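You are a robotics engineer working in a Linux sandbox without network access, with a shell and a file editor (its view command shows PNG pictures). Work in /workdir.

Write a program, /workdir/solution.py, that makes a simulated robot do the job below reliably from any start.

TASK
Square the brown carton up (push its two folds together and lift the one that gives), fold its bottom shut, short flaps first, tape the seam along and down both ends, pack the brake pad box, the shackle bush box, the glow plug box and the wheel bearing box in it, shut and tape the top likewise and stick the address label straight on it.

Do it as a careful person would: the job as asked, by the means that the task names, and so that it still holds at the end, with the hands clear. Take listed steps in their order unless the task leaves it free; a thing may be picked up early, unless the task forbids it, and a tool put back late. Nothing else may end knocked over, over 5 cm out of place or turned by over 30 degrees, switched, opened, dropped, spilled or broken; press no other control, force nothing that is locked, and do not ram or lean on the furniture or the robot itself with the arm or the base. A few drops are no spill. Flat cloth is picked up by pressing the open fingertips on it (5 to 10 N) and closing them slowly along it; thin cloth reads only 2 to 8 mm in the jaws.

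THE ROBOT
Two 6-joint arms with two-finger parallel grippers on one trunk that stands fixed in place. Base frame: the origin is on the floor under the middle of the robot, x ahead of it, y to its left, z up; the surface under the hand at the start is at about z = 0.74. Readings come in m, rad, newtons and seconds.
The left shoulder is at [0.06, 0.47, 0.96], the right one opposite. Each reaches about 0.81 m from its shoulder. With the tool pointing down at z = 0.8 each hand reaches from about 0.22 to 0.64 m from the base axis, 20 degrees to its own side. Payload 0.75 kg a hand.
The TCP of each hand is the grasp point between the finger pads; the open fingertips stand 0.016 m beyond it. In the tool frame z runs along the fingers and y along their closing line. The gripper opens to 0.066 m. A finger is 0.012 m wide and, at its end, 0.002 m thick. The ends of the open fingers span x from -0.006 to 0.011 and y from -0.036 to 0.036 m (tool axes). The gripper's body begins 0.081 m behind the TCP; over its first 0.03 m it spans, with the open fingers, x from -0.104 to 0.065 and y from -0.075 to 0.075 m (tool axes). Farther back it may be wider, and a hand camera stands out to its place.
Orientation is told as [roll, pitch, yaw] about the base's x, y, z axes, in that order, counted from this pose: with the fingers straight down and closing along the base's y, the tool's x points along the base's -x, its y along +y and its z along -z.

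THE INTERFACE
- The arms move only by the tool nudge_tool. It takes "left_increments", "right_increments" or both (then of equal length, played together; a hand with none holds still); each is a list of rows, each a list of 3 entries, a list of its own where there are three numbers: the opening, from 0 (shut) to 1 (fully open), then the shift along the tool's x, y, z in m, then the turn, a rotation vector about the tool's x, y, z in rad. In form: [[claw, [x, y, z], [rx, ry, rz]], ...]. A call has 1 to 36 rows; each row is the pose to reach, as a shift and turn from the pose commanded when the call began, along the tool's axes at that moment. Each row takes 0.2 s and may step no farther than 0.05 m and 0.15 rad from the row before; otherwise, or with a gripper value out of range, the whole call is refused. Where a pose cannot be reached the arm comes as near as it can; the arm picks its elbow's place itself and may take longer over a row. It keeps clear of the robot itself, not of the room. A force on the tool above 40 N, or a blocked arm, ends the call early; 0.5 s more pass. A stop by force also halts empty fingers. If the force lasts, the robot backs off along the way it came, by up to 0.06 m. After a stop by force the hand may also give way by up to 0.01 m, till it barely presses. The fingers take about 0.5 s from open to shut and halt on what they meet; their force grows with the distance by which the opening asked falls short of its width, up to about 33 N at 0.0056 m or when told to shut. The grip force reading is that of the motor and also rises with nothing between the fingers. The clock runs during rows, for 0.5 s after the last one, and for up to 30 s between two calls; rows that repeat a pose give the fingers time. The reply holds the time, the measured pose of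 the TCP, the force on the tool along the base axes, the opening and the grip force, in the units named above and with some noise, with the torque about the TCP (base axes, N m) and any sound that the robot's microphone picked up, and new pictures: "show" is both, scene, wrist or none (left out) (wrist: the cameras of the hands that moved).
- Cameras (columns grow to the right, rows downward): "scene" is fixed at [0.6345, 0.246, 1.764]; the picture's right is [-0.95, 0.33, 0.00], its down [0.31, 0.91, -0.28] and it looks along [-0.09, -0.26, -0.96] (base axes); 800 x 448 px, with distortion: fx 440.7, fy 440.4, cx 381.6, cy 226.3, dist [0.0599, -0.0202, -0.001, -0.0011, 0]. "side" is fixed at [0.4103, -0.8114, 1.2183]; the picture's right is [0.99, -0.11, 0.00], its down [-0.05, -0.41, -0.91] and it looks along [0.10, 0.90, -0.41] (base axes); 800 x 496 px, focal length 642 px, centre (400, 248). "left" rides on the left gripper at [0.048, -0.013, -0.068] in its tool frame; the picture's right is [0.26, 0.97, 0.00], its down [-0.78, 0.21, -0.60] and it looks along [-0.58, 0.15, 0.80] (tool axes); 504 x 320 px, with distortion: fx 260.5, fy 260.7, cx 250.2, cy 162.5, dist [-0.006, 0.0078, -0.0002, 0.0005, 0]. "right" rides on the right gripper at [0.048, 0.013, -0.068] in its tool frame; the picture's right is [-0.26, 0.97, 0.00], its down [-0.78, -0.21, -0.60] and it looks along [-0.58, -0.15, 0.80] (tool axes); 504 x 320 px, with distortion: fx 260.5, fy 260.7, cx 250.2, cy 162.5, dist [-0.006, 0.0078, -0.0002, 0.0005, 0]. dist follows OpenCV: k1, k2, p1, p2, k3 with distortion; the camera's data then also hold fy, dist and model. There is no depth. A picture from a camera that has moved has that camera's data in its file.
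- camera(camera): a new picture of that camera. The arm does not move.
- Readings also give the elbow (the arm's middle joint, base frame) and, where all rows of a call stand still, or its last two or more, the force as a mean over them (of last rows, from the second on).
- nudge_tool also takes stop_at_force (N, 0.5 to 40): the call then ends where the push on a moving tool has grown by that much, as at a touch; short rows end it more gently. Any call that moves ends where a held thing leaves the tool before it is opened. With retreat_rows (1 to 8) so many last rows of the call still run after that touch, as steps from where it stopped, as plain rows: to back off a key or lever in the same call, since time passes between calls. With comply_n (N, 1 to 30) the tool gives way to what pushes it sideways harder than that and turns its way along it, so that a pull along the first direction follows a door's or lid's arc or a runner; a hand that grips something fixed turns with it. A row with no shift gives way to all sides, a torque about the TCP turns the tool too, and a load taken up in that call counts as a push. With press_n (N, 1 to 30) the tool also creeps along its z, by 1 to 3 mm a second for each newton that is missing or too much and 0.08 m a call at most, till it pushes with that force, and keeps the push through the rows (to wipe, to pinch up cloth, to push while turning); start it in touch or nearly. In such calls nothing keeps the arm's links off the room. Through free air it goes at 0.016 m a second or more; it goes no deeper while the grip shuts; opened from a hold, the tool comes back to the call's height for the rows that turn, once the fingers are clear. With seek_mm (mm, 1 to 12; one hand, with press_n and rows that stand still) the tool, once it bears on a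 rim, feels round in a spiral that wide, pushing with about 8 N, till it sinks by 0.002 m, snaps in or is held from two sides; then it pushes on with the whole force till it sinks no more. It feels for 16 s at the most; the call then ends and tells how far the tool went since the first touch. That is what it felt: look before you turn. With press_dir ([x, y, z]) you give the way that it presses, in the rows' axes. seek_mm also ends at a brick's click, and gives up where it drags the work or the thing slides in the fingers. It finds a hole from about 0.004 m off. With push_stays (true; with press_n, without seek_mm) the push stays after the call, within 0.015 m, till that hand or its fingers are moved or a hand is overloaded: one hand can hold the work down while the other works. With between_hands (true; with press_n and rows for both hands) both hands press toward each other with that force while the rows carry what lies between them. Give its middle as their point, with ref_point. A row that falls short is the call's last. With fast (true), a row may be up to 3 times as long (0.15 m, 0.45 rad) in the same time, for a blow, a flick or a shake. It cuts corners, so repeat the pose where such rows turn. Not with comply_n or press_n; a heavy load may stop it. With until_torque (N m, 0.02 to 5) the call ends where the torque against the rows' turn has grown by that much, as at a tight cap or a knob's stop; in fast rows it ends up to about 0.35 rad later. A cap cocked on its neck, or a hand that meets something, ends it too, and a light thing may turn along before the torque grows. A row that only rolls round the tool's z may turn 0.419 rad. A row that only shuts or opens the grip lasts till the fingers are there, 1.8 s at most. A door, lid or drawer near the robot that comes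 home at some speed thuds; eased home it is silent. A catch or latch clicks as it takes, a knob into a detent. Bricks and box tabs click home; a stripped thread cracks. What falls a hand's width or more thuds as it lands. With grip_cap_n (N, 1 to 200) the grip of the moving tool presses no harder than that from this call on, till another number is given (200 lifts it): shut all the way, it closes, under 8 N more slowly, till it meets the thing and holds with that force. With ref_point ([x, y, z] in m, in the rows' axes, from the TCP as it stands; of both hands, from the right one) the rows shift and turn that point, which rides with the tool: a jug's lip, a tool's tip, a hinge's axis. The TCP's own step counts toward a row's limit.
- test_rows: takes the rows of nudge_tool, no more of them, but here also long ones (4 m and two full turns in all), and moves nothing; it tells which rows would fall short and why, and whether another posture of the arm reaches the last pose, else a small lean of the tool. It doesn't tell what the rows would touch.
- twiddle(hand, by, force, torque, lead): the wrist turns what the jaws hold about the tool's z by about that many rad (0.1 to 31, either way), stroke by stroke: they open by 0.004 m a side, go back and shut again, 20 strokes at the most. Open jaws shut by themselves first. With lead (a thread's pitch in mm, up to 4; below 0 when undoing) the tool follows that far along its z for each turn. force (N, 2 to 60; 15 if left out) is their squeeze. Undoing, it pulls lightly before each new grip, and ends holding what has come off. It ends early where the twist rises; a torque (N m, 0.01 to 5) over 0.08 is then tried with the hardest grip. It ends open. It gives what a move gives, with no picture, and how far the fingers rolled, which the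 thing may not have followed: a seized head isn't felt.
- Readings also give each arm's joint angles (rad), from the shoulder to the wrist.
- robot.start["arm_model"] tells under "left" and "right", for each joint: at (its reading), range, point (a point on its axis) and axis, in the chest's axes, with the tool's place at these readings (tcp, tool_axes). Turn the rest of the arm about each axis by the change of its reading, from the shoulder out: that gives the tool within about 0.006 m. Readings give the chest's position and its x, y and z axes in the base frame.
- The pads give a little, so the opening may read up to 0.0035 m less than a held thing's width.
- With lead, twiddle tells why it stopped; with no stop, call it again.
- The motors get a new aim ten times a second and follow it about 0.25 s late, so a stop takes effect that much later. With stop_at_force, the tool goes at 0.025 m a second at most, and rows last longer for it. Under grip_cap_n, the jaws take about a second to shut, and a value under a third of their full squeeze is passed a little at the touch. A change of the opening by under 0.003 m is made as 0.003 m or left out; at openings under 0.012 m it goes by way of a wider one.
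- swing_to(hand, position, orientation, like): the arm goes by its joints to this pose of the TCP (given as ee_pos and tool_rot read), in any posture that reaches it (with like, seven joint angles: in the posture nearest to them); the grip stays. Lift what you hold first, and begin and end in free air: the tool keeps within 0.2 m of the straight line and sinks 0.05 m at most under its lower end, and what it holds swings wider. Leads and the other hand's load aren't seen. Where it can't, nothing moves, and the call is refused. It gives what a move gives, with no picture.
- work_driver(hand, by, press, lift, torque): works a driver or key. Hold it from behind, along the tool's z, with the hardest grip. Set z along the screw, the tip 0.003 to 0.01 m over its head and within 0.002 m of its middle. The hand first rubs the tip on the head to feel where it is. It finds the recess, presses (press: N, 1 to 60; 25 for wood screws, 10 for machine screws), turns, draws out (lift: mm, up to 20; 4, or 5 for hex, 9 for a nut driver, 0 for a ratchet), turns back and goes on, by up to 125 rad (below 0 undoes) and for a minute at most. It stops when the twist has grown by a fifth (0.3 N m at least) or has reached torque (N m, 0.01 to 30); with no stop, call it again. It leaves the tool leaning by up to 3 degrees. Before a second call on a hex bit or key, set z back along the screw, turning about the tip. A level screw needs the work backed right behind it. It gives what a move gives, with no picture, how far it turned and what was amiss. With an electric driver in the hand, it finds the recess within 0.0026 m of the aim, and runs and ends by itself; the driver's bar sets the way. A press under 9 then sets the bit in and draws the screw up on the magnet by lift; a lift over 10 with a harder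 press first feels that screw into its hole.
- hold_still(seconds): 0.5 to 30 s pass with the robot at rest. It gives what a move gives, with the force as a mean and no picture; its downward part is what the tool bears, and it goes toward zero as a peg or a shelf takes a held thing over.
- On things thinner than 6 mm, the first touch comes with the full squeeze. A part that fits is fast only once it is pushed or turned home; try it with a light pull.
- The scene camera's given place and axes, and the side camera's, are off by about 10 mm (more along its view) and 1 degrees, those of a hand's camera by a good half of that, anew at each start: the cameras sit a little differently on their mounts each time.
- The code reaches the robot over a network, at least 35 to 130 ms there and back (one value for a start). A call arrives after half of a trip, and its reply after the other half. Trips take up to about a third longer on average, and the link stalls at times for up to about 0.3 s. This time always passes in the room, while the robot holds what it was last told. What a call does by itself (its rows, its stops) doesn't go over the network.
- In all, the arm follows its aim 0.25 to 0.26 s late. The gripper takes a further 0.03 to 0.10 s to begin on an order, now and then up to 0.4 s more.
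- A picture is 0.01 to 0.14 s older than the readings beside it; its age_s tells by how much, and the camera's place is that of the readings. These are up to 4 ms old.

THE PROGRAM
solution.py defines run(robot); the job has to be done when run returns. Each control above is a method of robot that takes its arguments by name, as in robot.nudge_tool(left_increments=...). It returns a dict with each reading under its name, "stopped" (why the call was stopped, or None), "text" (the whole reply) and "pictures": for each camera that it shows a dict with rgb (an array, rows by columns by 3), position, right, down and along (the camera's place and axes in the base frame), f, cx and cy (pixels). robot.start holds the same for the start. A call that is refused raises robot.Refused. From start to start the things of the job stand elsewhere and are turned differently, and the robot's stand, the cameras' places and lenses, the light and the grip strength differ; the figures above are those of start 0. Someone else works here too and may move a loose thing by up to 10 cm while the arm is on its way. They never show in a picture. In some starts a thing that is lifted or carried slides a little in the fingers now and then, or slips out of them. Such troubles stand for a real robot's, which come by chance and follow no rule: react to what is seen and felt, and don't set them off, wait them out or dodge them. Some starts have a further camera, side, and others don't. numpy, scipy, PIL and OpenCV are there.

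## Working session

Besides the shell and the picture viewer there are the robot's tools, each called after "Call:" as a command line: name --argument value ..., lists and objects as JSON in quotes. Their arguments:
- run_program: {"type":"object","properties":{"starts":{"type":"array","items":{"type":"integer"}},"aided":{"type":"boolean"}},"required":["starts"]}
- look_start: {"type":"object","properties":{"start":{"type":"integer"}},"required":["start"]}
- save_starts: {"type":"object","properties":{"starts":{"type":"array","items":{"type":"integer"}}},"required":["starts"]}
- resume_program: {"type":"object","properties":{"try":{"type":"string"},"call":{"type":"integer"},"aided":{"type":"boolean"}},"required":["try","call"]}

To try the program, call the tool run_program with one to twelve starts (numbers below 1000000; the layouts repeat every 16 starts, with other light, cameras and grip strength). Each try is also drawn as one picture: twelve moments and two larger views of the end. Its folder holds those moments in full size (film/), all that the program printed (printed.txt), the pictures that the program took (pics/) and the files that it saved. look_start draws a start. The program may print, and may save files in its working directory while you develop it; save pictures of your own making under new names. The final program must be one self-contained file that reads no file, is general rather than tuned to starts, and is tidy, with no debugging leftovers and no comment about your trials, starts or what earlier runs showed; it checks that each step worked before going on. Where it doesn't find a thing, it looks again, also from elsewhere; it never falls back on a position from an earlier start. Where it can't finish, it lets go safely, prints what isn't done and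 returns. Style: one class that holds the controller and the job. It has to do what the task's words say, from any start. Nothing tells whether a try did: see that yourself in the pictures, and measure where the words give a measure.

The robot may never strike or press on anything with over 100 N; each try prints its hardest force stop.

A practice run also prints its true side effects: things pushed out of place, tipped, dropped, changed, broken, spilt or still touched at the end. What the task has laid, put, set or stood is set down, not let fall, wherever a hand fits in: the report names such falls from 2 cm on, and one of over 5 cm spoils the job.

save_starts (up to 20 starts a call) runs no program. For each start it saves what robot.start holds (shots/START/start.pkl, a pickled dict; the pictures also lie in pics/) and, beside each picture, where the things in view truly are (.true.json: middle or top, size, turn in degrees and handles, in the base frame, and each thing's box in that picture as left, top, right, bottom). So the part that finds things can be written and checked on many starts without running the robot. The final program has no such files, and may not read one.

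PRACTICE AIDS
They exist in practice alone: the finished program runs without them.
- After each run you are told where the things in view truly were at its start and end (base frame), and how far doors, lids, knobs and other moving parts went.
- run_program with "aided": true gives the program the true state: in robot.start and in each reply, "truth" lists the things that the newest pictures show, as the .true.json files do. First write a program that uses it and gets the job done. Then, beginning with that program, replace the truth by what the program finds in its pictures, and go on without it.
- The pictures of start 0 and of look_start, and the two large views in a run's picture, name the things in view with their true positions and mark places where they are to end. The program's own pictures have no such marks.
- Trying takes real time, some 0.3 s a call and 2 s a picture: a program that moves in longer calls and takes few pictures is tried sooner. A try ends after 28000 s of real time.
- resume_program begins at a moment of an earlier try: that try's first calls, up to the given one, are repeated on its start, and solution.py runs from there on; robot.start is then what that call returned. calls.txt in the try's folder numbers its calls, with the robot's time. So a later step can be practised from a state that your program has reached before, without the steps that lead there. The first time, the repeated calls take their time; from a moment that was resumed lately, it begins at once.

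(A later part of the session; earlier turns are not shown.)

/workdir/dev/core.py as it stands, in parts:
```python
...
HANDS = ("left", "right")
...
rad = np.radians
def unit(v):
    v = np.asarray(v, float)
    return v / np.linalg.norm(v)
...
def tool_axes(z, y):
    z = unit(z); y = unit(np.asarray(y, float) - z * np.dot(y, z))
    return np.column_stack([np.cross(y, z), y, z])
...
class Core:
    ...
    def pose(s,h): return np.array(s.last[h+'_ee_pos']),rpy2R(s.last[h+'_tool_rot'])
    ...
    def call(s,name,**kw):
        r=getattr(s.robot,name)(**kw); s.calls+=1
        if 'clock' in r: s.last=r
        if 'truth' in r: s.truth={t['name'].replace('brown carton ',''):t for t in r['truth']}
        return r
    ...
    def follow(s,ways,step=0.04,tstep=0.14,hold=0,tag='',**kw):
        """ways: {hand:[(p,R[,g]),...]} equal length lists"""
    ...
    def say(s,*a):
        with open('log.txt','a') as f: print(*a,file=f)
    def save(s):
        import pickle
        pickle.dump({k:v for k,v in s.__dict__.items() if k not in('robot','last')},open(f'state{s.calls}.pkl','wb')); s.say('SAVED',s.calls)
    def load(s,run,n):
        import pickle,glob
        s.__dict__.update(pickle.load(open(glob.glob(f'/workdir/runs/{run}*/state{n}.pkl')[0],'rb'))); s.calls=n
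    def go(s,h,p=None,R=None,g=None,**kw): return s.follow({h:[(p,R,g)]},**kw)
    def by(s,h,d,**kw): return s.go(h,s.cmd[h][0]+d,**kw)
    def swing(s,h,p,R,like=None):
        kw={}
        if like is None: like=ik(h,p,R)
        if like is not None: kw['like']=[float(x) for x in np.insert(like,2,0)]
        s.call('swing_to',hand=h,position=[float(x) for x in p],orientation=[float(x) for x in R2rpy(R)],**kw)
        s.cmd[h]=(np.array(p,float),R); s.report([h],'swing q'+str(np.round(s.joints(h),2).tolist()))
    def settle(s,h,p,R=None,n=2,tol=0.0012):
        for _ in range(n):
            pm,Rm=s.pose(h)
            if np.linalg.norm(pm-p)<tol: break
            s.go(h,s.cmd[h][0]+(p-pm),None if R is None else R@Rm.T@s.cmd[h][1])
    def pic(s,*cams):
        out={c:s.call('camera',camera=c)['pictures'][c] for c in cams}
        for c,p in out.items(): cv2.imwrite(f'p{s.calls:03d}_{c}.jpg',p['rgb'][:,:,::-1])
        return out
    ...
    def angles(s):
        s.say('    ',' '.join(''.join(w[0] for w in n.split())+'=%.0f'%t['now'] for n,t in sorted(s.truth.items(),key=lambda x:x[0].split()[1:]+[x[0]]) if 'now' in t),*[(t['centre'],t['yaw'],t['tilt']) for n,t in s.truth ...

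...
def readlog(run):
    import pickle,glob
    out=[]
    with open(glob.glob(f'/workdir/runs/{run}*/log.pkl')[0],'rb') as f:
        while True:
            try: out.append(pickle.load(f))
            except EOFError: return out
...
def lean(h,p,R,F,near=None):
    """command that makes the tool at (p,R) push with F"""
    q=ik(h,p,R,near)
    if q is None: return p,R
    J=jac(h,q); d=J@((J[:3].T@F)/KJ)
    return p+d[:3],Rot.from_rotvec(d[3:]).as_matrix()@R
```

View /workdir/v/m.png

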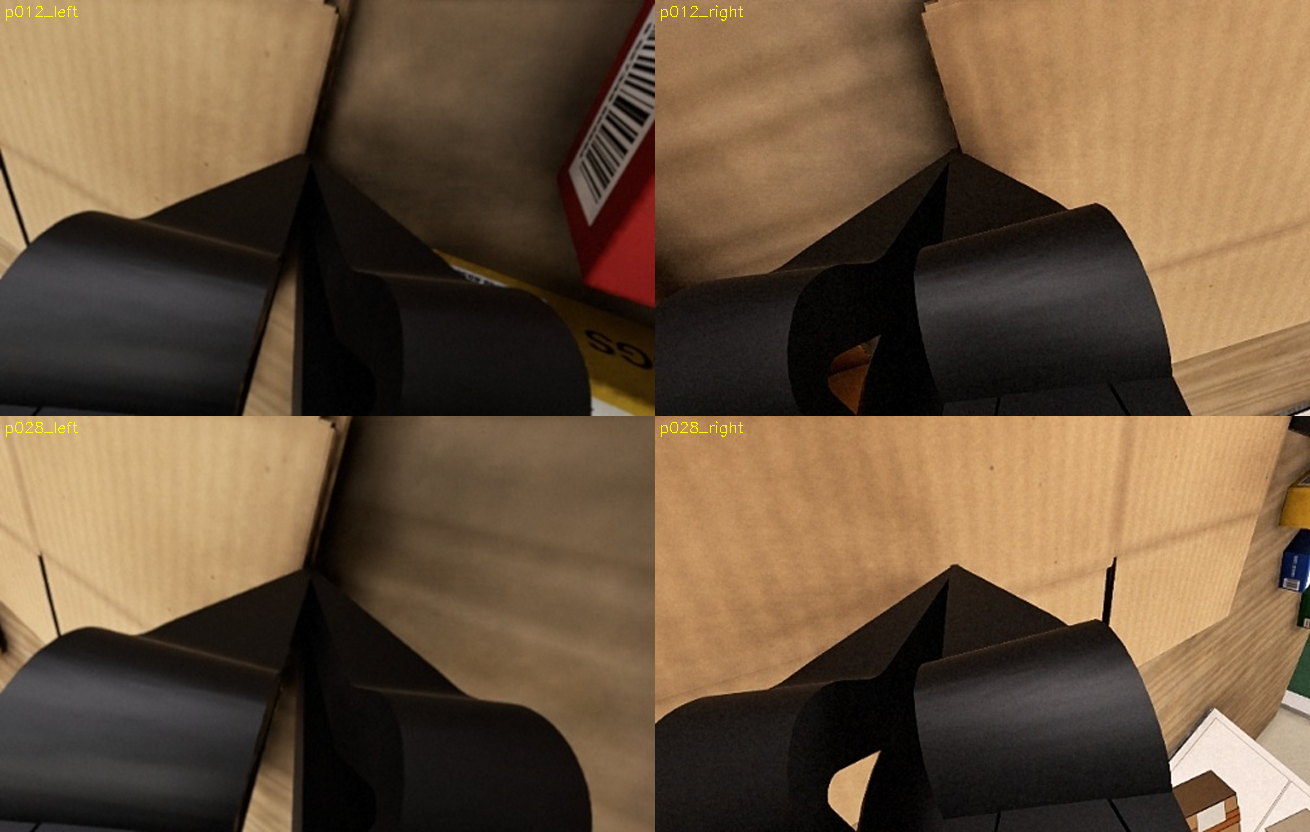

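```bash
cd /workdir; cat > solution.py <<'E'
import sys; sys.path.insert(0,'/workdir/dev')
from core import *
import pickle
def run(robot):
    b=Core(robot)
    c=robot.start['pictures']['side']; al=np.array(c['along']); dn=np.array(c['down']); ri=np.array(c['right'])
    p=np.array(c['position'])+0.42*al+0.085*dn
    out=[]
    for y,g in ((ri,0),(ri,1),(al,1)):
        R=tool_axes(dn,y)
        b.swing('right',p,R); b.go('right',g=g,hold=3); b.settle('right',p,R)
        out.append((b.pic('side')['side'],b.pose('right')))
    pickle.dump(out,open('grip.pkl','wb'))
E
```

```text
(no output)
```

Call:
run_program --starts '[0]'

```text
start 0: the program ran to its end; ended at 14 s after 15 calls; force stops 0; side effects: none; picture: runs/008_start0/film.png
truly, at the start (base frame, m): brown carton middle [0.443, -0.035, 0.742], turned -93.0 degrees; brake pad box middle [0.378, 0.154, 0.759], turned -174.0 degrees; brown carton inside top [0.398, -0.033, 0.818], turned -93.0 degrees; shackle bush box middle [0.668, 0.313, 0.76], turned -154.0 degrees; glow plug box middle [0.472, 0.165, 0.752], turned -85.0 degrees; wheel bearing box middle [0.551, 0.189, 0.751], turned 22.0 degrees; address label middle [0.443, 0.309, 0.815], turned -83.0 degrees; label feeder middle [0.469, 0.312, 0.777], turned -83.0 degrees; brown carton back bottom flap middle [0.346, -0.18, 0.751], turned to 0.0 degrees (shut 90.0, open 0.0); brown carton front bottom flap middle [0.354, -0.03, 0.742], turned to 0.0 degrees (shut 90.0, open 0.0); brown carton left bottom flap middle [0.36, 0.004, 0.748], turned to 0.0 degrees (shut 90.0, open 0.0); brown carton right bottom flap middle [0.349, -0.215, 0.744], turned to -0.0 degrees (shut 90.0, open 0.0); brown carton back wall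 middle [0.435, -0.185, 0.751], turned to 178.0 degrees (shut 90.0, open 0.0); brown carton left wall middle [0.445, 0.0, 0.748], turned to 2.0 degrees (shut 90.0, open 0.0); brown carton right wall middle [0.433, -0.22, 0.744], turned to 2.0 degrees (shut 90.0, open 0.0); brown carton back top flap middle [0.524, -0.189, 0.751], turned to 0.0 degrees (shut 90.0, open 0.0)
truly, at the end (base frame, m): brown carton middle [0.443, -0.035, 0.742], turned -93.0 degrees; brake pad box middle [0.378, 0.154, 0.759], turned -174.0 degrees; brown carton inside top [0.398, -0.033, 0.818], turned -93.0 degrees; shackle bush box middle [0.668, 0.313, 0.76], turned -154.0 degrees; glow plug box middle [0.472, 0.165, 0.752], turned -85.0 degrees; wheel bearing box middle [0.551, 0.189, 0.751], turned 22.0 degrees; address label middle [0.443, 0.309, 0.815], turned -83.0 degrees; seventeen millimetre socket middle [0.367, -0.479, 0.76], turned -90.0 degrees; red tape gun middle [0.509, -0.381, 0.769], turned 2.0 degrees; fifteen millimetre socket middle [0.367, -0.535, 0.76], turned -90.0 degrees; label feeder middle [0.469, 0.312, 0.777], turned -83.0 degrees; nineteen millimetre socket middle [0.367, -0.591, 0.761], turned -90.0 degrees; call-out tray middle [0.552, -0.627, 0.76], turned -90.0 degrees; twenty-two millimetre socket middle [0.367, -0.703, 0.762], turned -90.0 degrees; brown carton right wall middle [0.433, -0.22, 0.744], turned to 2.0 degrees (shut 90.0, open 0.0); brown carton right top flap middle [0.518, -0.224, 0.744], turned to -0.0 degrees (shut 90.0, open 0.0)
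truly, parts that move: brown carton back bottom flap turns from 90 (shut) to 0 (open) degrees: 0 at the start, 0 to 0 on the way, 0 at the end; brown carton front bottom flap turns from 90 (shut) to 0 (open) degrees: 0 at the start, 0 to 0 on the way, 0 at the end; brown carton left bottom flap turns from 90 (shut) to 0 (open) degrees: 0 at the start, 0 to 0 on the way, 0 at the end; brown carton right bottom flap turns from 90 (shut) to 0 (open) degrees: -0 at the start, -0 to -0 on the way, -0 at the end; brown carton back wall turns from 90 (shut) to 0 (open) degrees: 178 at the start, 178 to 178 on the way, 178 at the end; brown carton left wall turns from 90 (shut) to 0 (open) degrees: 2 at the start, 2 to 2 on the way, 2 at the end; brown carton right wall turns from 90 (shut) to 0 (open) degrees: 2 at the start, 2 to 2 on the way, 2 at the end; brown carton back top flap turns from 90 (shut) to 0 (open) degrees: 0 at the start, 0 to 0 on the way, 0 at the end
```

```bash
cd /workdir; R=$(ls -d runs/* | tail -1); cat $R/log.txt; python3 - $R <<'E'
import sys,pickle; sys.path.insert(0,'dev')
from core import *
ims=[]
for k,(c,(p,R)) in enumerate(pickle.load(open(sys.argv[1]+'/grip.pkl','rb'))):
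    im=cv2.resize((255*(c['rgb'][:,:,::-1]/255.)**0.55).astype(np.uint8),None,fx=1.6,fy=1.6,interpolation=cv2.INTER_CUBIC)
    def pr(x):
        d=p+R@x-c['position']; return (int(1.6*(c['cx']+c['f']*d@c['right']/(d@c['along']))),int(1.6*(c['cy']+c['f']*d@c['down']/(d@c['along']))))
    for a in np.arange(-0.1,0.11,0.02):
        for z in np.arange(-0.2,0.03,0.02):
            cv2.circle(im,pr(np.array([0,a,z]) if k<2 else np.array([a,0,z])),2,(0,255,0) if abs(a)+abs(z)>1e-6 else (0,0,255),-1)
    ims.append(im[40:720,360:920])
cv2.imwrite('v/m.png',np.hstack(ims))
E
```

```text
1 t2 swing q[0.21, 0.24, 1.67, -0.4, 1.42, 1.98] r:[0.448, -0.465, 0.956] e[0, 2, -11] F[6, 1, 0] o0.0659
2 t3  r:[0.448, -0.466, 0.956] e[-1, 0, -11] F[4, 1, -1] o0.0000
3 t4  r:[0.447, -0.466, 0.966] e[-3, 1, -12] F[2, 0, -2] o0.0000
4 t5  r:[0.449, -0.466, 0.967] e[-3, 1, -12] F[2, 0, -2] o0.0000
6 t6 swing q[0.21, 0.22, 1.67, -0.41, 1.42, 1.99] r:[0.448, -0.467, 0.964] e[-1, 0, -3] F[0, 0, 2] o0.0000
7 t8  r:[0.448, -0.466, 0.964] e[-1, 0, -4] F[0, -1, 1] o0.0659
8 t8  r:[0.447, -0.466, 0.964] e[-3, 1, -7] F[0, 1, 0] o0.0659
9 t9  r:[0.448, -0.466, 0.964] e[-4, 1, -11] F[0, 0, -2] o0.0659
11 t11 swing q[0.21, 0.22, 1.67, -0.4, 1.42, 0.43] r:[0.448, -0.466, 0.963] e[-1, 0, -4] F[2, 1, 1] o0.0659
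12 t12  r:[0.448, -0.466, 0.963] e[-1, 0, -4] F[1, 0, 1] o0.0659
13 t13  r:[0.446, -0.466, 0.964] e[-4, 0, -7] F[-5, 0, -1] o0.0659
14 t14  r:[0.449, -0.466, 0.965] e[-4, 1, -9] F[-3, 0, -2] o0.0659
```

View /workdir/v/m.png

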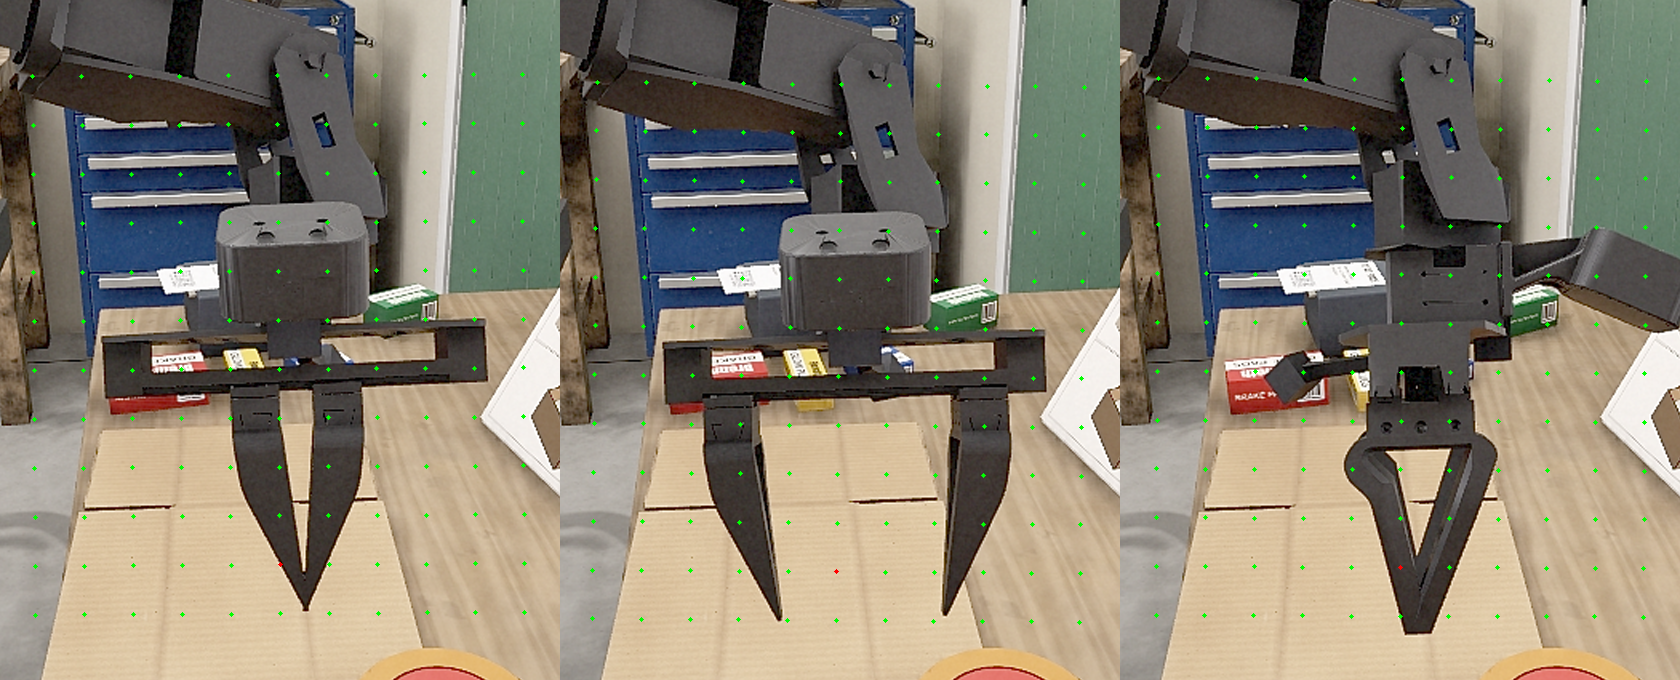

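```bash
cd /workdir; cat > solution.py <<'E'
import sys; sys.path.insert(0,'/workdir/dev')
from core import *
def run(robot):
    b=Core(robot)
    c=np.array([0.443,-0.035,0.74]); a=rad(-93)
    tip=np.array([0.0,0,0.016])
    for tl,tr,zl,zr in ((33,12,0.0,0.002),):
        u=-np.array([np.cos(a),np.sin(a),0]); v=np.cross(u,Z); LF=c+0.11*u; RF=c-0.26*u
        RL=tool_axes(-Z*np.cos(rad(tl))-u*np.sin(rad(tl)),v); RR=tool_axes(-Z*np.cos(rad(tr))+u*np.sin(rad(tr)),u)
        def L(p,F=0): return (*lean('left',p-RL@[0.006,0,0.016],RL,-F*u),0)
        def R_(p,F=0): return (*lean('right',p-RR@tip,RR,F*u),0)
        b.follow({'left':[L(LF+0.025*u+0.08*Z),L(LF+0.025*u+0.01*Z)],'right':[R_(RF-0.015*u+0.08*Z),R_(RF-0.015*u+0.01*Z)]})
        b.follow({'left':[L(LF+0.025*u+(zl-0.002)*Z)],'right':[R_(RF-0.015*u+(zr-0.004)*Z)]},step=0.005,hold=1)
        for F,dz in ((3,0),(7,0),(9,0.02),(12,0.03),(16,0.03),(19,0.03),(22,0.03)):
            b.follow({'left':[L(LF+0.01*u+zl*Z,F)],'right':[R_(RF+(zr+dz)*Z,F)]},step=0.006,hold=2)
            b.pic('side'); b.angles()
            if b.truth['left wall']['now']>10: b.save(); return
            if b.last['stopped']: break
        b.pic('left','right')
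    b.save()
E
```

```text
(no output)
```

Call:
run_program --starts '[0]' --aided true

```text
start 0: the program ran to its end; ended at 17 s after 18 calls; force stops 0; side effects: carton left is still touched; carton back is still touched; picture: runs/009_start0/film.png
truly, at the start (base frame, m): brown carton middle [0.443, -0.035, 0.742], turned -93.0 degrees; brake pad box middle [0.378, 0.154, 0.759], turned -174.0 degrees; brown carton inside top [0.398, -0.033, 0.818], turned -93.0 degrees; shackle bush box middle [0.668, 0.313, 0.76], turned -154.0 degrees; glow plug box middle [0.472, 0.165, 0.752], turned -85.0 degrees; wheel bearing box middle [0.551, 0.189, 0.751], turned 22.0 degrees; address label middle [0.443, 0.309, 0.815], turned -83.0 degrees; label feeder middle [0.469, 0.312, 0.777], turned -83.0 degrees; brown carton back bottom flap middle [0.346, -0.18, 0.751], turned to 0.0 degrees (shut 90.0, open 0.0); brown carton front bottom flap middle [0.354, -0.03, 0.742], turned to 0.0 degrees (shut 90.0, open 0.0); brown carton left bottom flap middle [0.36, 0.004, 0.748], turned to 0.0 degrees (shut 90.0, open 0.0); brown carton right bottom flap middle [0.349, -0.215, 0.744], turned to -0.0 degrees (shut 90.0, open 0.0); brown carton back wall middle [0.435, -0.185, 0.751], turned to 178.0 degrees (shut 90.0, open 0.0); brown carton left wall middle [0.445, 0.0, 0.748], turned to 2.0 degrees (shut 90.0, open 0.0); brown carton right wall middle [0.433, -0.22, 0.744], turned to 2.0 degrees (shut 90.0, open 0.0); brown carton back top flap middle [0.524, -0.189, 0.751], turned to 0.0 degrees (shut 90.0, open 0.0)
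truly, at the end (base frame, m): brown carton middle [0.443, -0.029, 0.749], turned -93.0 degrees; brake pad box middle [0.378, 0.154, 0.759], turned -174.0 degrees; brown carton inside top [0.399, -0.021, 0.825], turned -93.0 degrees; shackle bush box middle [0.668, 0.313, 0.76], turned -154.0 degrees; glow plug box middle [0.477, 0.163, 0.752], turned -80.0 degrees; wheel bearing box middle [0.551, 0.189, 0.751], turned 22.0 degrees; address label middle [0.443, 0.309, 0.815], turned -83.0 degrees; brown carton left wall middle [0.445, 0.007, 0.753], turned to 2.0 degrees (shut 90.0, open 0.0); brown carton right wall middle [0.433, -0.213, 0.763], turned to 2.0 degrees (shut 90.0, open 0.0); brown carton left top flap middle [0.53, 0.002, 0.753], turned to 0.0 degrees (shut 90.0, open 0.0); brown carton right bottom flap middle [0.348, -0.208, 0.763], turned to -0.0 degrees (shut 90.0, open 0.0); brown carton back wall middle [0.435, -0.177, 0.767], turned to 178.0 degrees (shut 90.0, open 0.0); brown carton left bottom flap middle [0.36, 0.011, 0.753], turned to 0.0 degrees (shut 90.0, open 0.0); brown carton right top flap middle [0.518, -0.218, 0.763], turned to -0.0 degrees (shut 90.0, open 0.0); red tape gun middle [0.509, -0.381, 0.769], turned 2.0 degrees; brown carton front top flap middle [0.532, -0.034, 0.749], turned to 0.0 degrees (shut 90.0, open 0.0)
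truly, parts that move: brown carton back bottom flap turns from 90 (shut) to 0 (open) degrees: 0 at the start, 0 to 0 on the way, 0 at the end; brown carton front bottom flap turns from 90 (shut) to 0 (open) degrees: 0 at the start, 0 to 0 on the way, 0 at the end; brown carton left bottom flap turns from 90 (shut) to 0 (open) degrees: 0 at the start, 0 to 0 on the way, 0 at the end; brown carton right bottom flap turns from 90 (shut) to 0 (open) degrees: -0 at the start, -0 to -0 on the way, -0 at the end; brown carton back wall turns from 90 (shut) to 0 (open) degrees: 178 at the start, 178 to 178 on the way, 178 at the end; brown carton left wall turns from 90 (shut) to 0 (open) degrees: 2 at the start, 2 to 2 on the way, 2 at the end; brown carton right wall turns from 90 (shut) to 0 (open) degrees: 2 at the start, 2 to 2 on the way, 2 at the end; brown carton back top flap turns from 90 (shut) to 0 (open) degrees: 0 at the start, 0 to 0 on the way, 0 at the end
```

```bash
cd /workdir; cat $(ls -d runs/* | tail -1)/log.txt
```

```text
1 t4  l:[0.451, 0.104, 0.768] e[1, 0, 1] F[-5, 3, 4] o0.0000 r:[0.428, -0.31, 0.77] e[0, 3, 5] F[2, 0, 2] o0.0000
2 t5  l:[0.452, 0.099, 0.764] e[2, -4, 9] F[-7, 4, 10] o0.0000 r:[0.426, -0.31, 0.757] e[-2, 3, 4] F[-6, -2, 7] o0.0000
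3 t7  l:[0.454, 0.092, 0.762] e[10, 11, 3] F[-5, 8, 5] o0.0000 r:[0.428, -0.294, 0.76] e[0, -3, 1] F[-6, -6, 3] o0.0000
     bbf=0 lbf=0 rbf=-0 ltf=0 rtf=-0 bw=178 lw=2 rw=2 ([0.443, -0.028, 0.742], -93.0, 0)
5 t8  l:[0.456, 0.091, 0.762] e[19, 21, 1] F[-4, 12, 6] o0.0000 r:[0.428, -0.294, 0.76] e[1, -11, 0] F[-3, -10, 1] o0.0000
     bbf=0 lbf=0 rbf=-0 ltf=0 rtf=-0 bw=178 lw=2 rw=2 ([0.443, -0.028, 0.742], -93.0, 0)
7 t10  l:[0.456, 0.09, 0.762] e[23, 25, 0] F[-5, 15, 6] o0.0000 r:[0.426, -0.295, 0.772] e[1, -16, -9] F[4, -8, -4] o0.0000
     bbf=0 lbf=0 rbf=-0 ltf=0 rtf=-0 bw=178 lw=2 rw=2 ([0.443, -0.03, 0.745], -93.0, 2)
9 t12  l:[0.457, 0.09, 0.762] e[29, 32, -2] F[2, 13, 4] o0.0000 r:[0.424, -0.294, 0.782] e[1, -23, -10] F[0, -11, -3] o0.0000
     bbf=0 lbf=0 rbf=-0 ltf=0 rtf=-0 bw=178 lw=2 rw=2 ([0.443, -0.03, 0.748], -93.0, 3)
11 t14  l:[0.458, 0.088, 0.763] e[37, 41, -3] F[0, 18, 6] o0.0000 r:[0.425, -0.295, 0.782] e[3, -32, -11] F[-3, -17, -1] o0.0000
     bbf=0 lbf=0 rbf=-0 ltf=0 rtf=-0 bw=178 lw=2 rw=2 ([0.443, -0.03, 0.748], -93.0, 3)
13 t15  l:[0.458, 0.085, 0.766] e[42, 45, -3] F[-2, 22, 8] o0.0000 r:[0.425, -0.293, 0.783] e[5, -37, -11] F[-2, -19, 0] o0.0000
     lbf=0 rbf=-0 ftf=0 ltf=0 rtf=-0 bw=178 lw=2 rw=2 ([0.443, -0.029, 0.748], -93.0, 4)
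15 t16  l:[0.458, 0.084, 0.766] e[47, 53, -4] F[-4, 25, 8] o0.0000 r:[0.425, -0.293, 0.783] e[7, -43, -12] F[-1, -22, 0] o0.0000
     lbf=0 rbf=-0 ftf=0 ltf=0 rtf=-0 bw=178 lw=2 rw=2 ([0.443, -0.029, 0.749], -93.0, 4)
SAVED 18
```

```bash
cd /workdir; cat > solution.py <<'E'
import sys; sys.path.insert(0,'/workdir/dev')
from core import *
def run(robot):
    b=Core(robot)
    c=np.array([0.443,-0.035,0.74]); a=rad(-93)
    z0=None
    for tl,tr,zl,zr in ((25,25,0.002,0.009),(25,25,0.002,0.007),(25,25,0.0035,0.009),(25,25,0.0035,0.011)):
        u=-np.array([np.cos(a),np.sin(a),0]); v=np.cross(u,Z); LF=c+0.11*u; RF=c-0.26*u
        RL=tool_axes(-Z*np.cos(rad(tl))-u*np.sin(rad(tl)),u); RR=tool_axes(-Z*np.cos(rad(tr))+u*np.sin(rad(tr)),u)
        T={'left':np.array([0,0.033,0.016]),'right':np.array([0,-0.033,0.016])}
        def tipz(h): p,R=b.pose(h); return (p+R@T[h])[2]
        def L(p,F=0): return (*lean('left',p-RL@T['left'],RL,-F*u),1)
        def R_(p,F=0): return (*lean('right',p-RR@T['right'],RR,F*u),1)
        if z0 is None:
            b.follow({'left':[L(LF+0.02*u+0.08*Z),L(LF+0.02*u+0.01*Z)],'right':[R_(RF-0.015*u+0.08*Z),R_(RF-0.015*u+0.01*Z)]})
            b.follow({'left':[L(LF+0.02*u-0.006*Z)],'right':[R_(RF-0.015*u-0.006*Z)]},step=0.005,hold=1)
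            z0={h:tipz(h) for h in HANDS}; b.say(z0)
        off={'left':0,'right':0}
        for k in range(4):
            b.follow({'left':[L(LF+0.016*u+(z0['left']-0.74+zl+off['left']+0.01)*Z),L(LF+(0.012)*u+(z0['left']-0.74+zl+off['left'])*Z)],'right':[R_(RF-0.015*u+(z0['right']-0.74+zr+off['right']+0.01)*Z),R_(RF-0.008*u+(z0['right']-0.74+zr+off['right'])*Z)]},step=0.012,hold=1)
            e={'left':tipz('left')-z0['left']-zl,'right':tipz('right')-z0['right']-zr}; b.say(e)
            if max(map(abs,e.values()))<0.001: break
            for h in HANDS: off[h]-=e[h]
        for F,dz in ((5,0),(12,0.004),(18,0.012),(21,0.02)):
            b.follow({'left':[L(LF+0.003*u+(z0['left']-0.74+zl+off['left'])*Z,F)],'right':[R_(RF+(z0['right']-0.74+zr+dz+off['right'])*Z,F)]},step=0.006,hold=2)
            b.say('tips',[round(tipz(h)-z0[h],4) for h in HANDS])
            if F>15: b.pic('side')
            b.angles()
            if b.truth.get('left wall',{'now':0})['now']>6: b.save(); return
            if b.last['stopped']: break
        b.follow({'left':[L(LF+0.005*u+zl*Z,5),L(LF+0.02*u+0.01*Z)],'right':[R_(RF+zr*Z,5),R_(RF-0.02*u+0.015*Z)]},step=0.015)
        b.pic('side'); t=b.truth['brown carton']; c=np.r_[t['centre'][:2],0.74]; a=rad(t['yaw'])
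    b.save()
E
```

```text
(no output)
```

Call:
run_program --starts '[0]' --aided true

```text
start 0: the program ran to its end; ended at 59 s after 46 calls; force stops 0; side effects: carton back is still touched; picture: runs/010_start0/film.png
truly, at the start (base frame, m): brown carton middle [0.443, -0.035, 0.742], turned -93.0 degrees; brake pad box middle [0.378, 0.154, 0.759], turned -174.0 degrees; brown carton inside top [0.398, -0.033, 0.818], turned -93.0 degrees; shackle bush box middle [0.668, 0.313, 0.76], turned -154.0 degrees; glow plug box middle [0.472, 0.165, 0.752], turned -85.0 degrees; wheel bearing box middle [0.551, 0.189, 0.751], turned 22.0 degrees; address label middle [0.443, 0.309, 0.815], turned -83.0 degrees; label feeder middle [0.469, 0.312, 0.777], turned -83.0 degrees; brown carton back bottom flap middle [0.346, -0.18, 0.751], turned to 0.0 degrees (shut 90.0, open 0.0); brown carton front bottom flap middle [0.354, -0.03, 0.742], turned to 0.0 degrees (shut 90.0, open 0.0); brown carton left bottom flap middle [0.36, 0.004, 0.748], turned to 0.0 degrees (shut 90.0, open 0.0); brown carton right bottom flap middle [0.349, -0.215, 0.744], turned to -0.0 degrees (shut 90.0, open 0.0); brown carton back wall middle [0.435, -0.185, 0.751], turned to 178.0 degrees (shut 90.0, open 0.0); brown carton left wall middle [0.445, 0.0, 0.748], turned to 2.0 degrees (shut 90.0, open 0.0); brown carton right wall middle [0.433, -0.22, 0.744], turned to 2.0 degrees (shut 90.0, open 0.0); brown carton back top flap middle [0.524, -0.189, 0.751], turned to 0.0 degrees (shut 90.0, open 0.0)
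truly, at the end (base frame, m): brown carton middle [0.455, -0.004, 0.746], turned -83.0 degrees; brake pad box middle [0.376, 0.174, 0.759], turned -177.0 degrees; brown carton inside top [0.411, -0.012, 0.822], turned -83.0 degrees; shackle bush box middle [0.668, 0.313, 0.76], turned -154.0 degrees; glow plug box middle [0.493, 0.202, 0.752], turned -84.0 degrees; wheel bearing box middle [0.551, 0.189, 0.751], turned 22.0 degrees; address label middle [0.443, 0.309, 0.815], turned -83.0 degrees; brown carton right wall middle [0.479, -0.188, 0.742], turned to 2.0 degrees (shut 90.0, open 0.0); brown carton back wall middle [0.475, -0.153, 0.749], turned to 178.0 degrees (shut 90.0, open 0.0); brown carton right bottom flap middle [0.395, -0.198, 0.742], turned to 0.0 degrees (shut 90.0, open 0.0); brown carton back bottom flap middle [0.387, -0.164, 0.749], turned to 0.0 degrees (shut 90.0, open 0.0); brown carton right top flap middle [0.563, -0.176, 0.742], turned to 0.0 degrees (shut 90.0, open 0.0); brown carton left wall middle [0.451, 0.031, 0.753], turned to 2.0 degrees (shut 90.0, open 0.0); brown carton back top flap middle [0.563, -0.141, 0.749], turned to 0.0 degrees (shut 90.0, open 0.0); brown carton left top flap middle [0.535, 0.042, 0.753], turned to 0.0 degrees (shut 90.0, open 0.0); brown carton left bottom flap middle [0.366, 0.02, 0.753], turned to -0.0 degrees (shut 90.0, open 0.0)
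truly, parts that move: brown carton back bottom flap turns from 90 (shut) to 0 (open) degrees: 0 at the start, 0 to 0 on the way, 0 at the end; brown carton front bottom flap turns from 90 (shut) to 0 (open) degrees: 0 at the start, 0 to 0.4 on the way, 0.2 at the end; brown carton left bottom flap turns from 90 (shut) to 0 (open) degrees: 0 at the start, -0.1 to 0 on the way, -0 at the end; brown carton right bottom flap turns from 90 (shut) to 0 (open) degrees: -0 at the start, -0 to -0 on the way, 0 at the end; brown carton back wall turns from 90 (shut) to 0 (open) degrees: 178 at the start, 175.6 to 178 on the way, 178 at the end; brown carton left wall turns from 90 (shut) to 0 (open) degrees: 2 at the start, 2 to 4.4 on the way, 2 at the end; brown carton right wall turns from 90 (shut) to 0 (open) degrees: 2 at the start, 2 to 4.4 on the way, 2 at the end; brown carton back top flap turns from 90 (shut) to 0 (open) degrees: 0 at the start, 0 to 0 on the way, 0 at the end
```

```bash
cd /workdir; cat $(ls -d runs/* | tail -1)/log.txt | sed 's/np.float64//g; s/o0.0659//g' | cut -c1-130
```

```text
1 t2  l:[0.451, 0.074, 0.785] e[3, 2, 7] F[0, 0, 3]  r:[0.433, -0.281, 0.785] e[3, 5, 6] F[2, 0, 2] 
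2 t4  l:[0.452, 0.066, 0.775] e[4, -5, 13] F[-5, 1, 10] o0.0651 r:[0.434, -0.281, 0.772] e[4, 5, 9] F[-2, -3, 13] 
{'left': (0.7465115249601468), 'right': (0.7430036783919585)}
3 t6  l:[0.45, 0.068, 0.777] e[2, 5, 0] F[-4, 5, 1]  r:[0.428, -0.278, 0.782] e[-2, 2, 2] F[-6, -2, 1] 
{'left': (0.0006350515148898523), 'right': (0.0018494982055157292)}
4 t7  l:[0.451, 0.068, 0.778] e[3, 4, 1] F[-4, 4, 1]  r:[0.428, -0.277, 0.782] e[-2, 3, 4] F[-4, -2, 2] 
{'left': (0.0008882865648910405), 'right': (0.0018496700865133862)}
5 t8  l:[0.452, 0.067, 0.777] e[4, 3, 1] F[-3, 3, 2]  r:[0.43, -0.277, 0.78] e[0, 3, 4] F[-2, -1, 3] 
{'left': (-1.1656834750793307e-05), 'right': (-0.00041912655193520297)}
6 t10  l:[0.44, 0.044, 0.78] e[3, 3, 1] F[-5, 6, 2]  r:[0.426, -0.262, 0.78] e[-1, -1, 2] F[-4, -2, 3] 
tips [(0.0052), (0.0082)]
     bbf=0 fbf=0 lbf=0 rbf=-0 ltf=0 rtf=-0 bw=178 lw=2 rw=2 ([0.444, -0.026, 0.742], -93.0, 0)
7 t12  l:[0.427, 0.027, 0.783] e[3, 4, -1] F[-5, 6, 2]  r:[0.421, -0.247, 0.782] e[-2, -1, -3] F[-1, -1, -1] 
tips [(0.0077), (0.0104)]
     bbf=0 fbf=0 lbf=0 rbf=-0 ltf=0 rtf=-0 bw=178 lw=2 rw=2 ([0.447, -0.012, 0.742], -95.0, 0)
8 t14  l:[0.415, 0.01, 0.787] e[3, 4, -1] F[-4, 5, 2]  r:[0.414, -0.234, 0.788] e[-5, -1, -7] F[0, 0, -4] 
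tips [(0.0112), (0.0161)]
     bbf=0 fbf=0 lbf=0 rbf=-0 ltf=0 rtf=-0 bw=178 lw=2 rw=2 ([0.448, -0.006, 0.742], -96.0, 0)
10 t15  l:[0.41, 0.003, 0.789] e[4, 5, -1] F[-4, 6, 2]  r:[0.412, -0.228, 0.797] e[-4, -1, -7] F[0, 0, -4] 
tips [(0.0131), (0.0247)]
     bbf=0 fbf=0 lbf=0 rbf=-0 ltf=0 rtf=-0 bw=178 lw=2 rw=2 ([0.448, -0.006, 0.742], -96.0, 0)
12 t17  l:[0.443, 0.06, 0.781] e[-6, -12, 2] F[4, -6, 2] o0.0651 r:[0.429, -0.287, 0.779] e[-1, 5, -4] F[5, 1, -3] 
14 t20  l:[0.462, 0.108, 0.779] e[0, -1, 2] F[-5, 2, 3]  r:[0.437, -0.234, 0.781] e[-1, 0, 3] F[-3, -3, 2] 
{'left': (0.002418492949967878), 'right': (0.0027494982055157385)}
15 t21  l:[0.463, 0.107, 0.779] e[1, -1, 4] F[-2, 1, 2]  r:[0.437, -0.233, 0.779] e[-1, 1, 4] F[-3, -2, 3] 
{'left': (0.0020720253261952166), 'right': (0.0006497989970361056)}
16 t22  l:[0.464, 0.106, 0.778] e[2, -2, 5] F[-3, 0, 6] o0.0655 r:[0.438, -0.234, 0.779] e[0, 1, 4] F[-1, 0, 3] 
{'left': (0.0007565744751898435), 'right': (0.0005581325037483714)}
17 t24  l:[0.458, 0.098, 0.775] e[6, 12, -1] F[-6, 8, 4]  r:[0.435, -0.222, 0.78] e[1, -6, 2] F[-5, -7, 2] 
tips [(-0.0002), (0.0078)]
     bbf=0 fbf=0 lbf=-0 rbf=-0 ltf=0 rtf=-0 bw=178 lw=2 rw=2 ([0.459, 0.014, 0.742], -93.0, 0)
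18 t26  l:[0.461, 0.097, 0.775] e[22, 31, -5] F[2, 11, 3]  r:[0.436, -0.222, 0.78] e[7, -22, -4] F[-3, -13, 1] 
tips [(0.0), (0.0084)]
     bbf=0 fbf=0 lbf=-0 rbf=-0 ltf=0 rtf=-0 bw=178 lw=2 rw=2 ([0.461, 0.013, 0.742], -93.0, 0)
19 t28  l:[0.461, 0.096, 0.775] e[33, 47, -8] F[-4, 21, 2]  r:[0.433, -0.222, 0.78] e[9, -35, -15] F[-1, -18, -4] 
tips [(-0.0001), (0.0085)]
     bbf=0 fbf=0 lbf=-0 rbf=-0 ltf=0 rtf=-0 bw=178 lw=2 rw=2 ([0.461, 0.013, 0.742], -93.0, 0)
21 t29  l:[0.462, 0.095, 0.775] e[39, 55, -10] F[-2, 22, 3]  r:[0.433, -0.222, 0.786] e[11, -42, -19] F[-2, -19, -4] 
tips [(0.0001), (0.0143)]
     bbf=0 fbf=0 lbf=-0 rbf=-0 ltf=0 rtf=-0 bw=176 lw=4 rw=4 ([0.461, 0.012, 0.742], -93.0, 0)
23 t31  l:[0.456, 0.104, 0.775] e[-6, -13, -4] F[4, -9, -2] o0.0651 r:[0.436, -0.241, 0.779] e[-1, 5, -5] F[4, 3, -3] 
25 t33  l:[0.463, 0.108, 0.779] e[-4, -4, 1] F[-5, 2, 2]  r:[0.448, -0.232, 0.784] e[-1, -1, 3] F[-4, -2, 2] 
{'left': (0.0008184929499678892), 'right': (0.0028044035506456042)}
26 t34  l:[0.464, 0.108, 0.779] e[-3, -4, 1] F[-5, 3, 2]  r:[0.447, -0.231, 0.78] e[-2, 1, 3] F[-4, -2, 2] 
{'left': (0.0006720111179643914), 'right': (-0.0002720101105301211)}
27 t36  l:[0.46, 0.093, 0.781] e[2, 4, 0] F[-4, 4, 2]  r:[0.446, -0.216, 0.781] e[0, -4, 1] F[-4, -3, 2] 
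tips [(0.0056), (0.0093)]
     bbf=0 fbf=0 lbf=-0 rbf=-0 ltf=0 rtf=-0 bw=178 lw=2 rw=2 ([0.461, 0.02, 0.742], -92.0, 0)
28 t38  l:[0.448, 0.072, 0.785] e[3, 3, 0] F[-1, 1, 1]  r:[0.438, -0.201, 0.783] e[-1, -6, -4] F[-3, -4, -1] 
tips [(0.0091), (0.011)]
     bbf=0 fbf=0 lbf=-0 rbf=-0 ftf=0 ltf=0 bw=178 lw=2 rw=2 ([0.464, 0.035, 0.742], -90.0, 0)
29 t40  l:[0.437, 0.055, 0.789] e[3, 4, 0] F[-4, 4, 2]  r:[0.428, -0.183, 0.789] e[-6, -2, -9] F[0, 0, -4] 
tips [(0.0131), (0.0168)]
     bbf=0 fbf=0 lbf=-0 rbf=-0 ftf=0 ltf=0 bw=178 lw=2 rw=2 ([0.465, 0.039, 0.742], -90.0, 0)
31 t41  l:[0.431, 0.048, 0.79] e[2, 5, -1] F[-3, 3, 2]  r:[0.426, -0.177, 0.798] e[-5, -3, -9] F[0, -2, -4] 
tips [(0.0138), (0.0252)]
     bbf=0 fbf=0 lbf=-0 rbf=-0 ftf=0 ltf=0 bw=178 lw=2 rw=2 ([0.465, 0.039, 0.742], -90.0, 0)
33 t43  l:[0.463, 0.109, 0.779] e[-4, -11, 1] F[3, -7, 2] o0.0651 r:[0.446, -0.241, 0.779] e[-2, 3, -4] F[5, 2, -3] 
35 t45  l:[0.467, 0.141, 0.783] e[3, 1, 5] F[0, 1, 4]  r:[0.467, -0.205, 0.785] e[-3, -1, 3] F[-5, -2, 2] 
{'left': (0.004949537953269415), 'right': (0.0027051352033968905)}
36 t47  l:[0.468, 0.14, 0.782] e[3, 1, 9] F[-4, 4, 10]  r:[0.469, -0.204, 0.782] e[-1, 0, 2] F[-5, -2, 2] 
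{'left': (0.0038581722515020375), 'right': (-0.001194864796603124)}
37 t48  l:[0.467, 0.14, 0.781] e[3, 0, 11] F[-5, 4, 13]  r:[0.469, -0.204, 0.782] e[-1, 0, 1] F[-1, 0, 1] 
{'left': (0.002112148583945209), 'right': (-0.0004951373723913639)}
38 t50  l:[0.465, 0.141, 0.772] e[1, 1, 4] F[-5, 2, 5]  r:[0.469, -0.204, 0.783] e[-1, -1, 2] F[-2, -1, 2] 
{'left': (-0.006651101935666034), 'right': (0.0006587791114405321)}
39 t52  l:[0.459, 0.121, 0.776] e[2, 4, -1] F[-5, 4, 2]  r:[0.463, -0.183, 0.785] e[-1, 0, 2] F[-4, -4, 2] 
tips [(0.0011), (0.0131)]
     bbf=0 lbf=-0 rbf=-0 btf=0 ltf=0 rtf=-0 bw=178 lw=2 rw=2 ([0.463, 0.036, 0.742], -88.0, 0)
40 t54  l:[0.45, 0.104, 0.78] e[3, 5, -1] F[-5, 3, 2]  r:[0.452, -0.166, 0.786] e[-3, -2, -4] F[-3, -2, 0] 
tips [(0.0051), (0.0143)]
     bbf=0 lbf=-0 rbf=-0 btf=0 ltf=0 rtf=-0 bw=178 lw=2 rw=2 ([0.46, 0.019, 0.744], -86.0, 1)
41 t55  l:[0.44, 0.088, 0.783] e[2, 5, -2] F[-4, 3, 1]  r:[0.443, -0.149, 0.791] e[-4, -2, -10] F[0, -1, -4] 
tips [(0.0071), (0.0188)]
     bbf=0 fbf=0 lbf=-0 rbf=-0 btf=0 ltf=0 bw=178 lw=2 rw=2 ([0.455, 0.003, 0.745], -83.0, 2)
43 t57  l:[0.436, 0.079, 0.786] e[2, 4, 0] F[-3, 3, 1]  r:[0.439, -0.141, 0.8] e[-5, -3, -11] F[1, 1, -4] 
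tips [(0.0106), (0.0275)]
     bbf=0 fbf=0 lbf=-0 rbf=0 btf=0 ltf=0 bw=178 lw=2 rw=2 ([0.455, -0.001, 0.742], -82.0, 0)
45 t59  l:[0.462, 0.146, 0.771] e[-2, -2, -7] F[6, -4, -3]  r:[0.467, -0.21, 0.78] e[-4, 6, -3] F[5, 4, -1] 
SAVED 46
```

```bash
cd /workdir; cat >> dev/core.py <<'E'
def fromlog(b,run,n):
    e=[x for x in readlog(run) if x[0]<=n][-1]; b.cmd=e[2]; b.calls=n
    for h in HANDS: b.grip[h]=0.0 if b.last[h+'_gripper_force']>8 else min(1,b.last[h+'_opening']/0.0659)
E
cat > solution.py <<'E'
import sys; sys.path.insert(0,'/workdir/dev')
from core import *
def run(robot):
    b=Core(robot); fromlog(b,'010',22)
    a=rad(-93); u=-np.array([np.cos(a),np.sin(a),0]); v=np.cross(u,Z)
    T={'left':np.array([0,0.033,0.016]),'right':np.array([0,-0.033,0.016])}
    def tip(h): p,R=b.pose(h); return (p+R@T[h])
    l0=tip('left'); r0=tip('right')-0.006*Z
    def both(th,F,sh,tl,gl,tr):
        RL=tool_axes(-Z*np.cos(rad(tl))-u*np.sin(rad(tl)),u); RR=tool_axes(-Z*np.cos(rad(tr))+u*np.sin(rad(tr)),u)
        l=l0-sh*u; r=r0-sh*u+0.15*(u*(1-np.cos(rad(th)))+Z*(np.sin(rad(th))-0.035)); d=unit(l-r)
        return (*lean('left',l-RL@[0,0.033*gl,0.016],RL,-F*u),gl),(*lean('right',r-RR@T['right'],RR,F*d),1)
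    def do(*ps):
        w=[both(*p) for p in ps]; b.follow({'left':[x[0] for x in w],'right':[x[1] for x in w]},step=0.01,hold=2); b.pic('side'); b.angles()
    do((10,14,0,25,1,25))
    do((18,7,0,25,1,25))
    do(*[(18,4,0,25,g,25) for g in np.linspace(1,0,8)])
    do(*[(th,3,0.0,25,0,25) for th in (25,32,40)]); b.save()
    do(*[(th,2,0.15*(np.cos(rad(40))-np.cos(rad(th))),25+(th-40)*0.3,0,25) for th in (50,60)])
    do(*[(th,1,0.15*(np.cos(rad(40))-np.cos(rad(th))),25+(th-40)*0.3,0,25+(th-60)*0.6) for th in (70,80,90)])
    b.save()
    b.by('right',-0.03*u+0.02*Z,step=0.005); b.pic('side'); b.angles()
    b.by('right',-0.04*u+0.03*Z,step=0.005); b.pic('side'); b.angles()
    b.call('hold_still',seconds=10); b.pic('side'); b.angles()
    b.save()
E
```

```text
(no output)
```

Call:
resume_program --try "010_start0" --call 22 --aided true

```text
start 0: the program ran to its end; ended at 58 s after 18 calls; force stops 0; side effects: none; picture: runs/011_start0/film.png
truly, at the start (base frame, m): brown carton middle [0.443, -0.035, 0.742], turned -93.0 degrees; brake pad box middle [0.378, 0.154, 0.759], turned -174.0 degrees; brown carton inside top [0.398, -0.033, 0.818], turned -93.0 degrees; shackle bush box middle [0.668, 0.313, 0.76], turned -154.0 degrees; glow plug box middle [0.472, 0.165, 0.752], turned -85.0 degrees; wheel bearing box middle [0.551, 0.189, 0.751], turned 22.0 degrees; address label middle [0.443, 0.309, 0.815], turned -83.0 degrees; label feeder middle [0.469, 0.312, 0.777], turned -83.0 degrees; brown carton back bottom flap middle [0.346, -0.18, 0.751], turned to 0.0 degrees (shut 90.0, open 0.0); brown carton front bottom flap middle [0.354, -0.03, 0.742], turned to 0.0 degrees (shut 90.0, open 0.0); brown carton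 left bottom flap middle [0.36, 0.004, 0.748], turned to 0.0 degrees (shut 90.0, open 0.0); brown carton right bottom flap middle [0.349, -0.215, 0.744], turned to -0.0 degrees (shut 90.0, open 0.0); brown carton back wall middle [0.435, -0.185, 0.751], turned to 178.0 degrees (shut 90.0, open 0.0); brown carton left wall middle [0.445, 0.0, 0.748], turned to 2.0 degrees (shut 90.0, open 0.0); brown carton right wall middle [0.433, -0.22, 0.744], turned to 2.0 degrees (shut 90.0, open 0.0); brown carton back top flap middle [0.524, -0.189, 0.751], turned to 0.0 degrees (shut 90.0, open 0.0)
truly, at the end (base frame, m): brown carton middle [0.501, -0.029, 0.742], turned -98.0 degrees; brake pad box middle [0.378, 0.158, 0.759], turned -177.0 degrees; brown carton inside top [0.456, -0.023, 0.819], turned -98.0 degrees; shackle bush box middle [0.668, 0.313, 0.76], turned -154.0 degrees; glow plug box middle [0.482, 0.201, 0.752], turned -89.0 degrees; wheel bearing box middle [0.551, 0.189, 0.751], turned 22.0 degrees; address label middle [0.443, 0.309, 0.815], turned -83.0 degrees; brown carton left wall middle [0.505, 0.006, 0.748], turned to 2.0 degrees (shut 90.0, open 0.0); brown carton left bottom flap middle [0.421, 0.018, 0.748], turned to 0.2 degrees (shut 90.0, open 0.0); brown carton left top flap middle [0.589, -0.006, 0.748], turned to 0.1 degrees (shut 90.0, open 0.0); brown carton front bottom flap middle [0.413, -0.017, 0.742], turned to -0.1 degrees (shut 90.0, open 0.0); brown carton front top flap middle [0.588, -0.041, 0.742], turned to 0.3 degrees (shut 90.0, open 0.0); red tape gun middle [0.509, -0.381, 0.769], turned 2.0 degrees; brown carton right wall middle [0.475, -0.212, 0.744], turned to 2.0 degrees (shut 90.0, open 0.0); label feeder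 middle [0.469, 0.312, 0.777], turned -83.0 degrees; brown carton right bottom flap middle [0.391, -0.2, 0.744], turned to -0.0 degrees (shut 90.0, open 0.0)
truly, parts that move: brown carton back bottom flap turns from 90 (shut) to 0 (open) degrees: 0 at the start, 0 to 0.4 on the way, 0.4 at the end; brown carton front bottom flap turns from 90 (shut) to 0 (open) degrees: 0 at the start, -0.1 to 0.4 on the way, -0.1 at the end; brown carton left bottom flap turns from 90 (shut) to 0 (open) degrees: 0 at the start, -0.1 to 0.2 on the way, 0.2 at the end; brown carton right bottom flap turns from 90 (shut) to 0 (open) degrees: -0 at the start, -0 to -0 on the way, -0 at the end; brown carton back wall turns from 90 (shut) to 0 (open) degrees: 178 at the start, 169.1 to 178 on the way, 178 at the end; brown carton left wall turns from 90 (shut) to 0 (open) degrees: 2 at the start, 2 to 10.9 on the way, 2 at the end; brown carton right wall turns from 90 (shut) to 0 (open) degrees: 2 at the start, 2 to 10.9 on the way, 2 at the end; brown carton back top flap turns from 90 (shut) to 0 (open) degrees: 0 at the start, 0 to 0 on the way, 0 at the end
```

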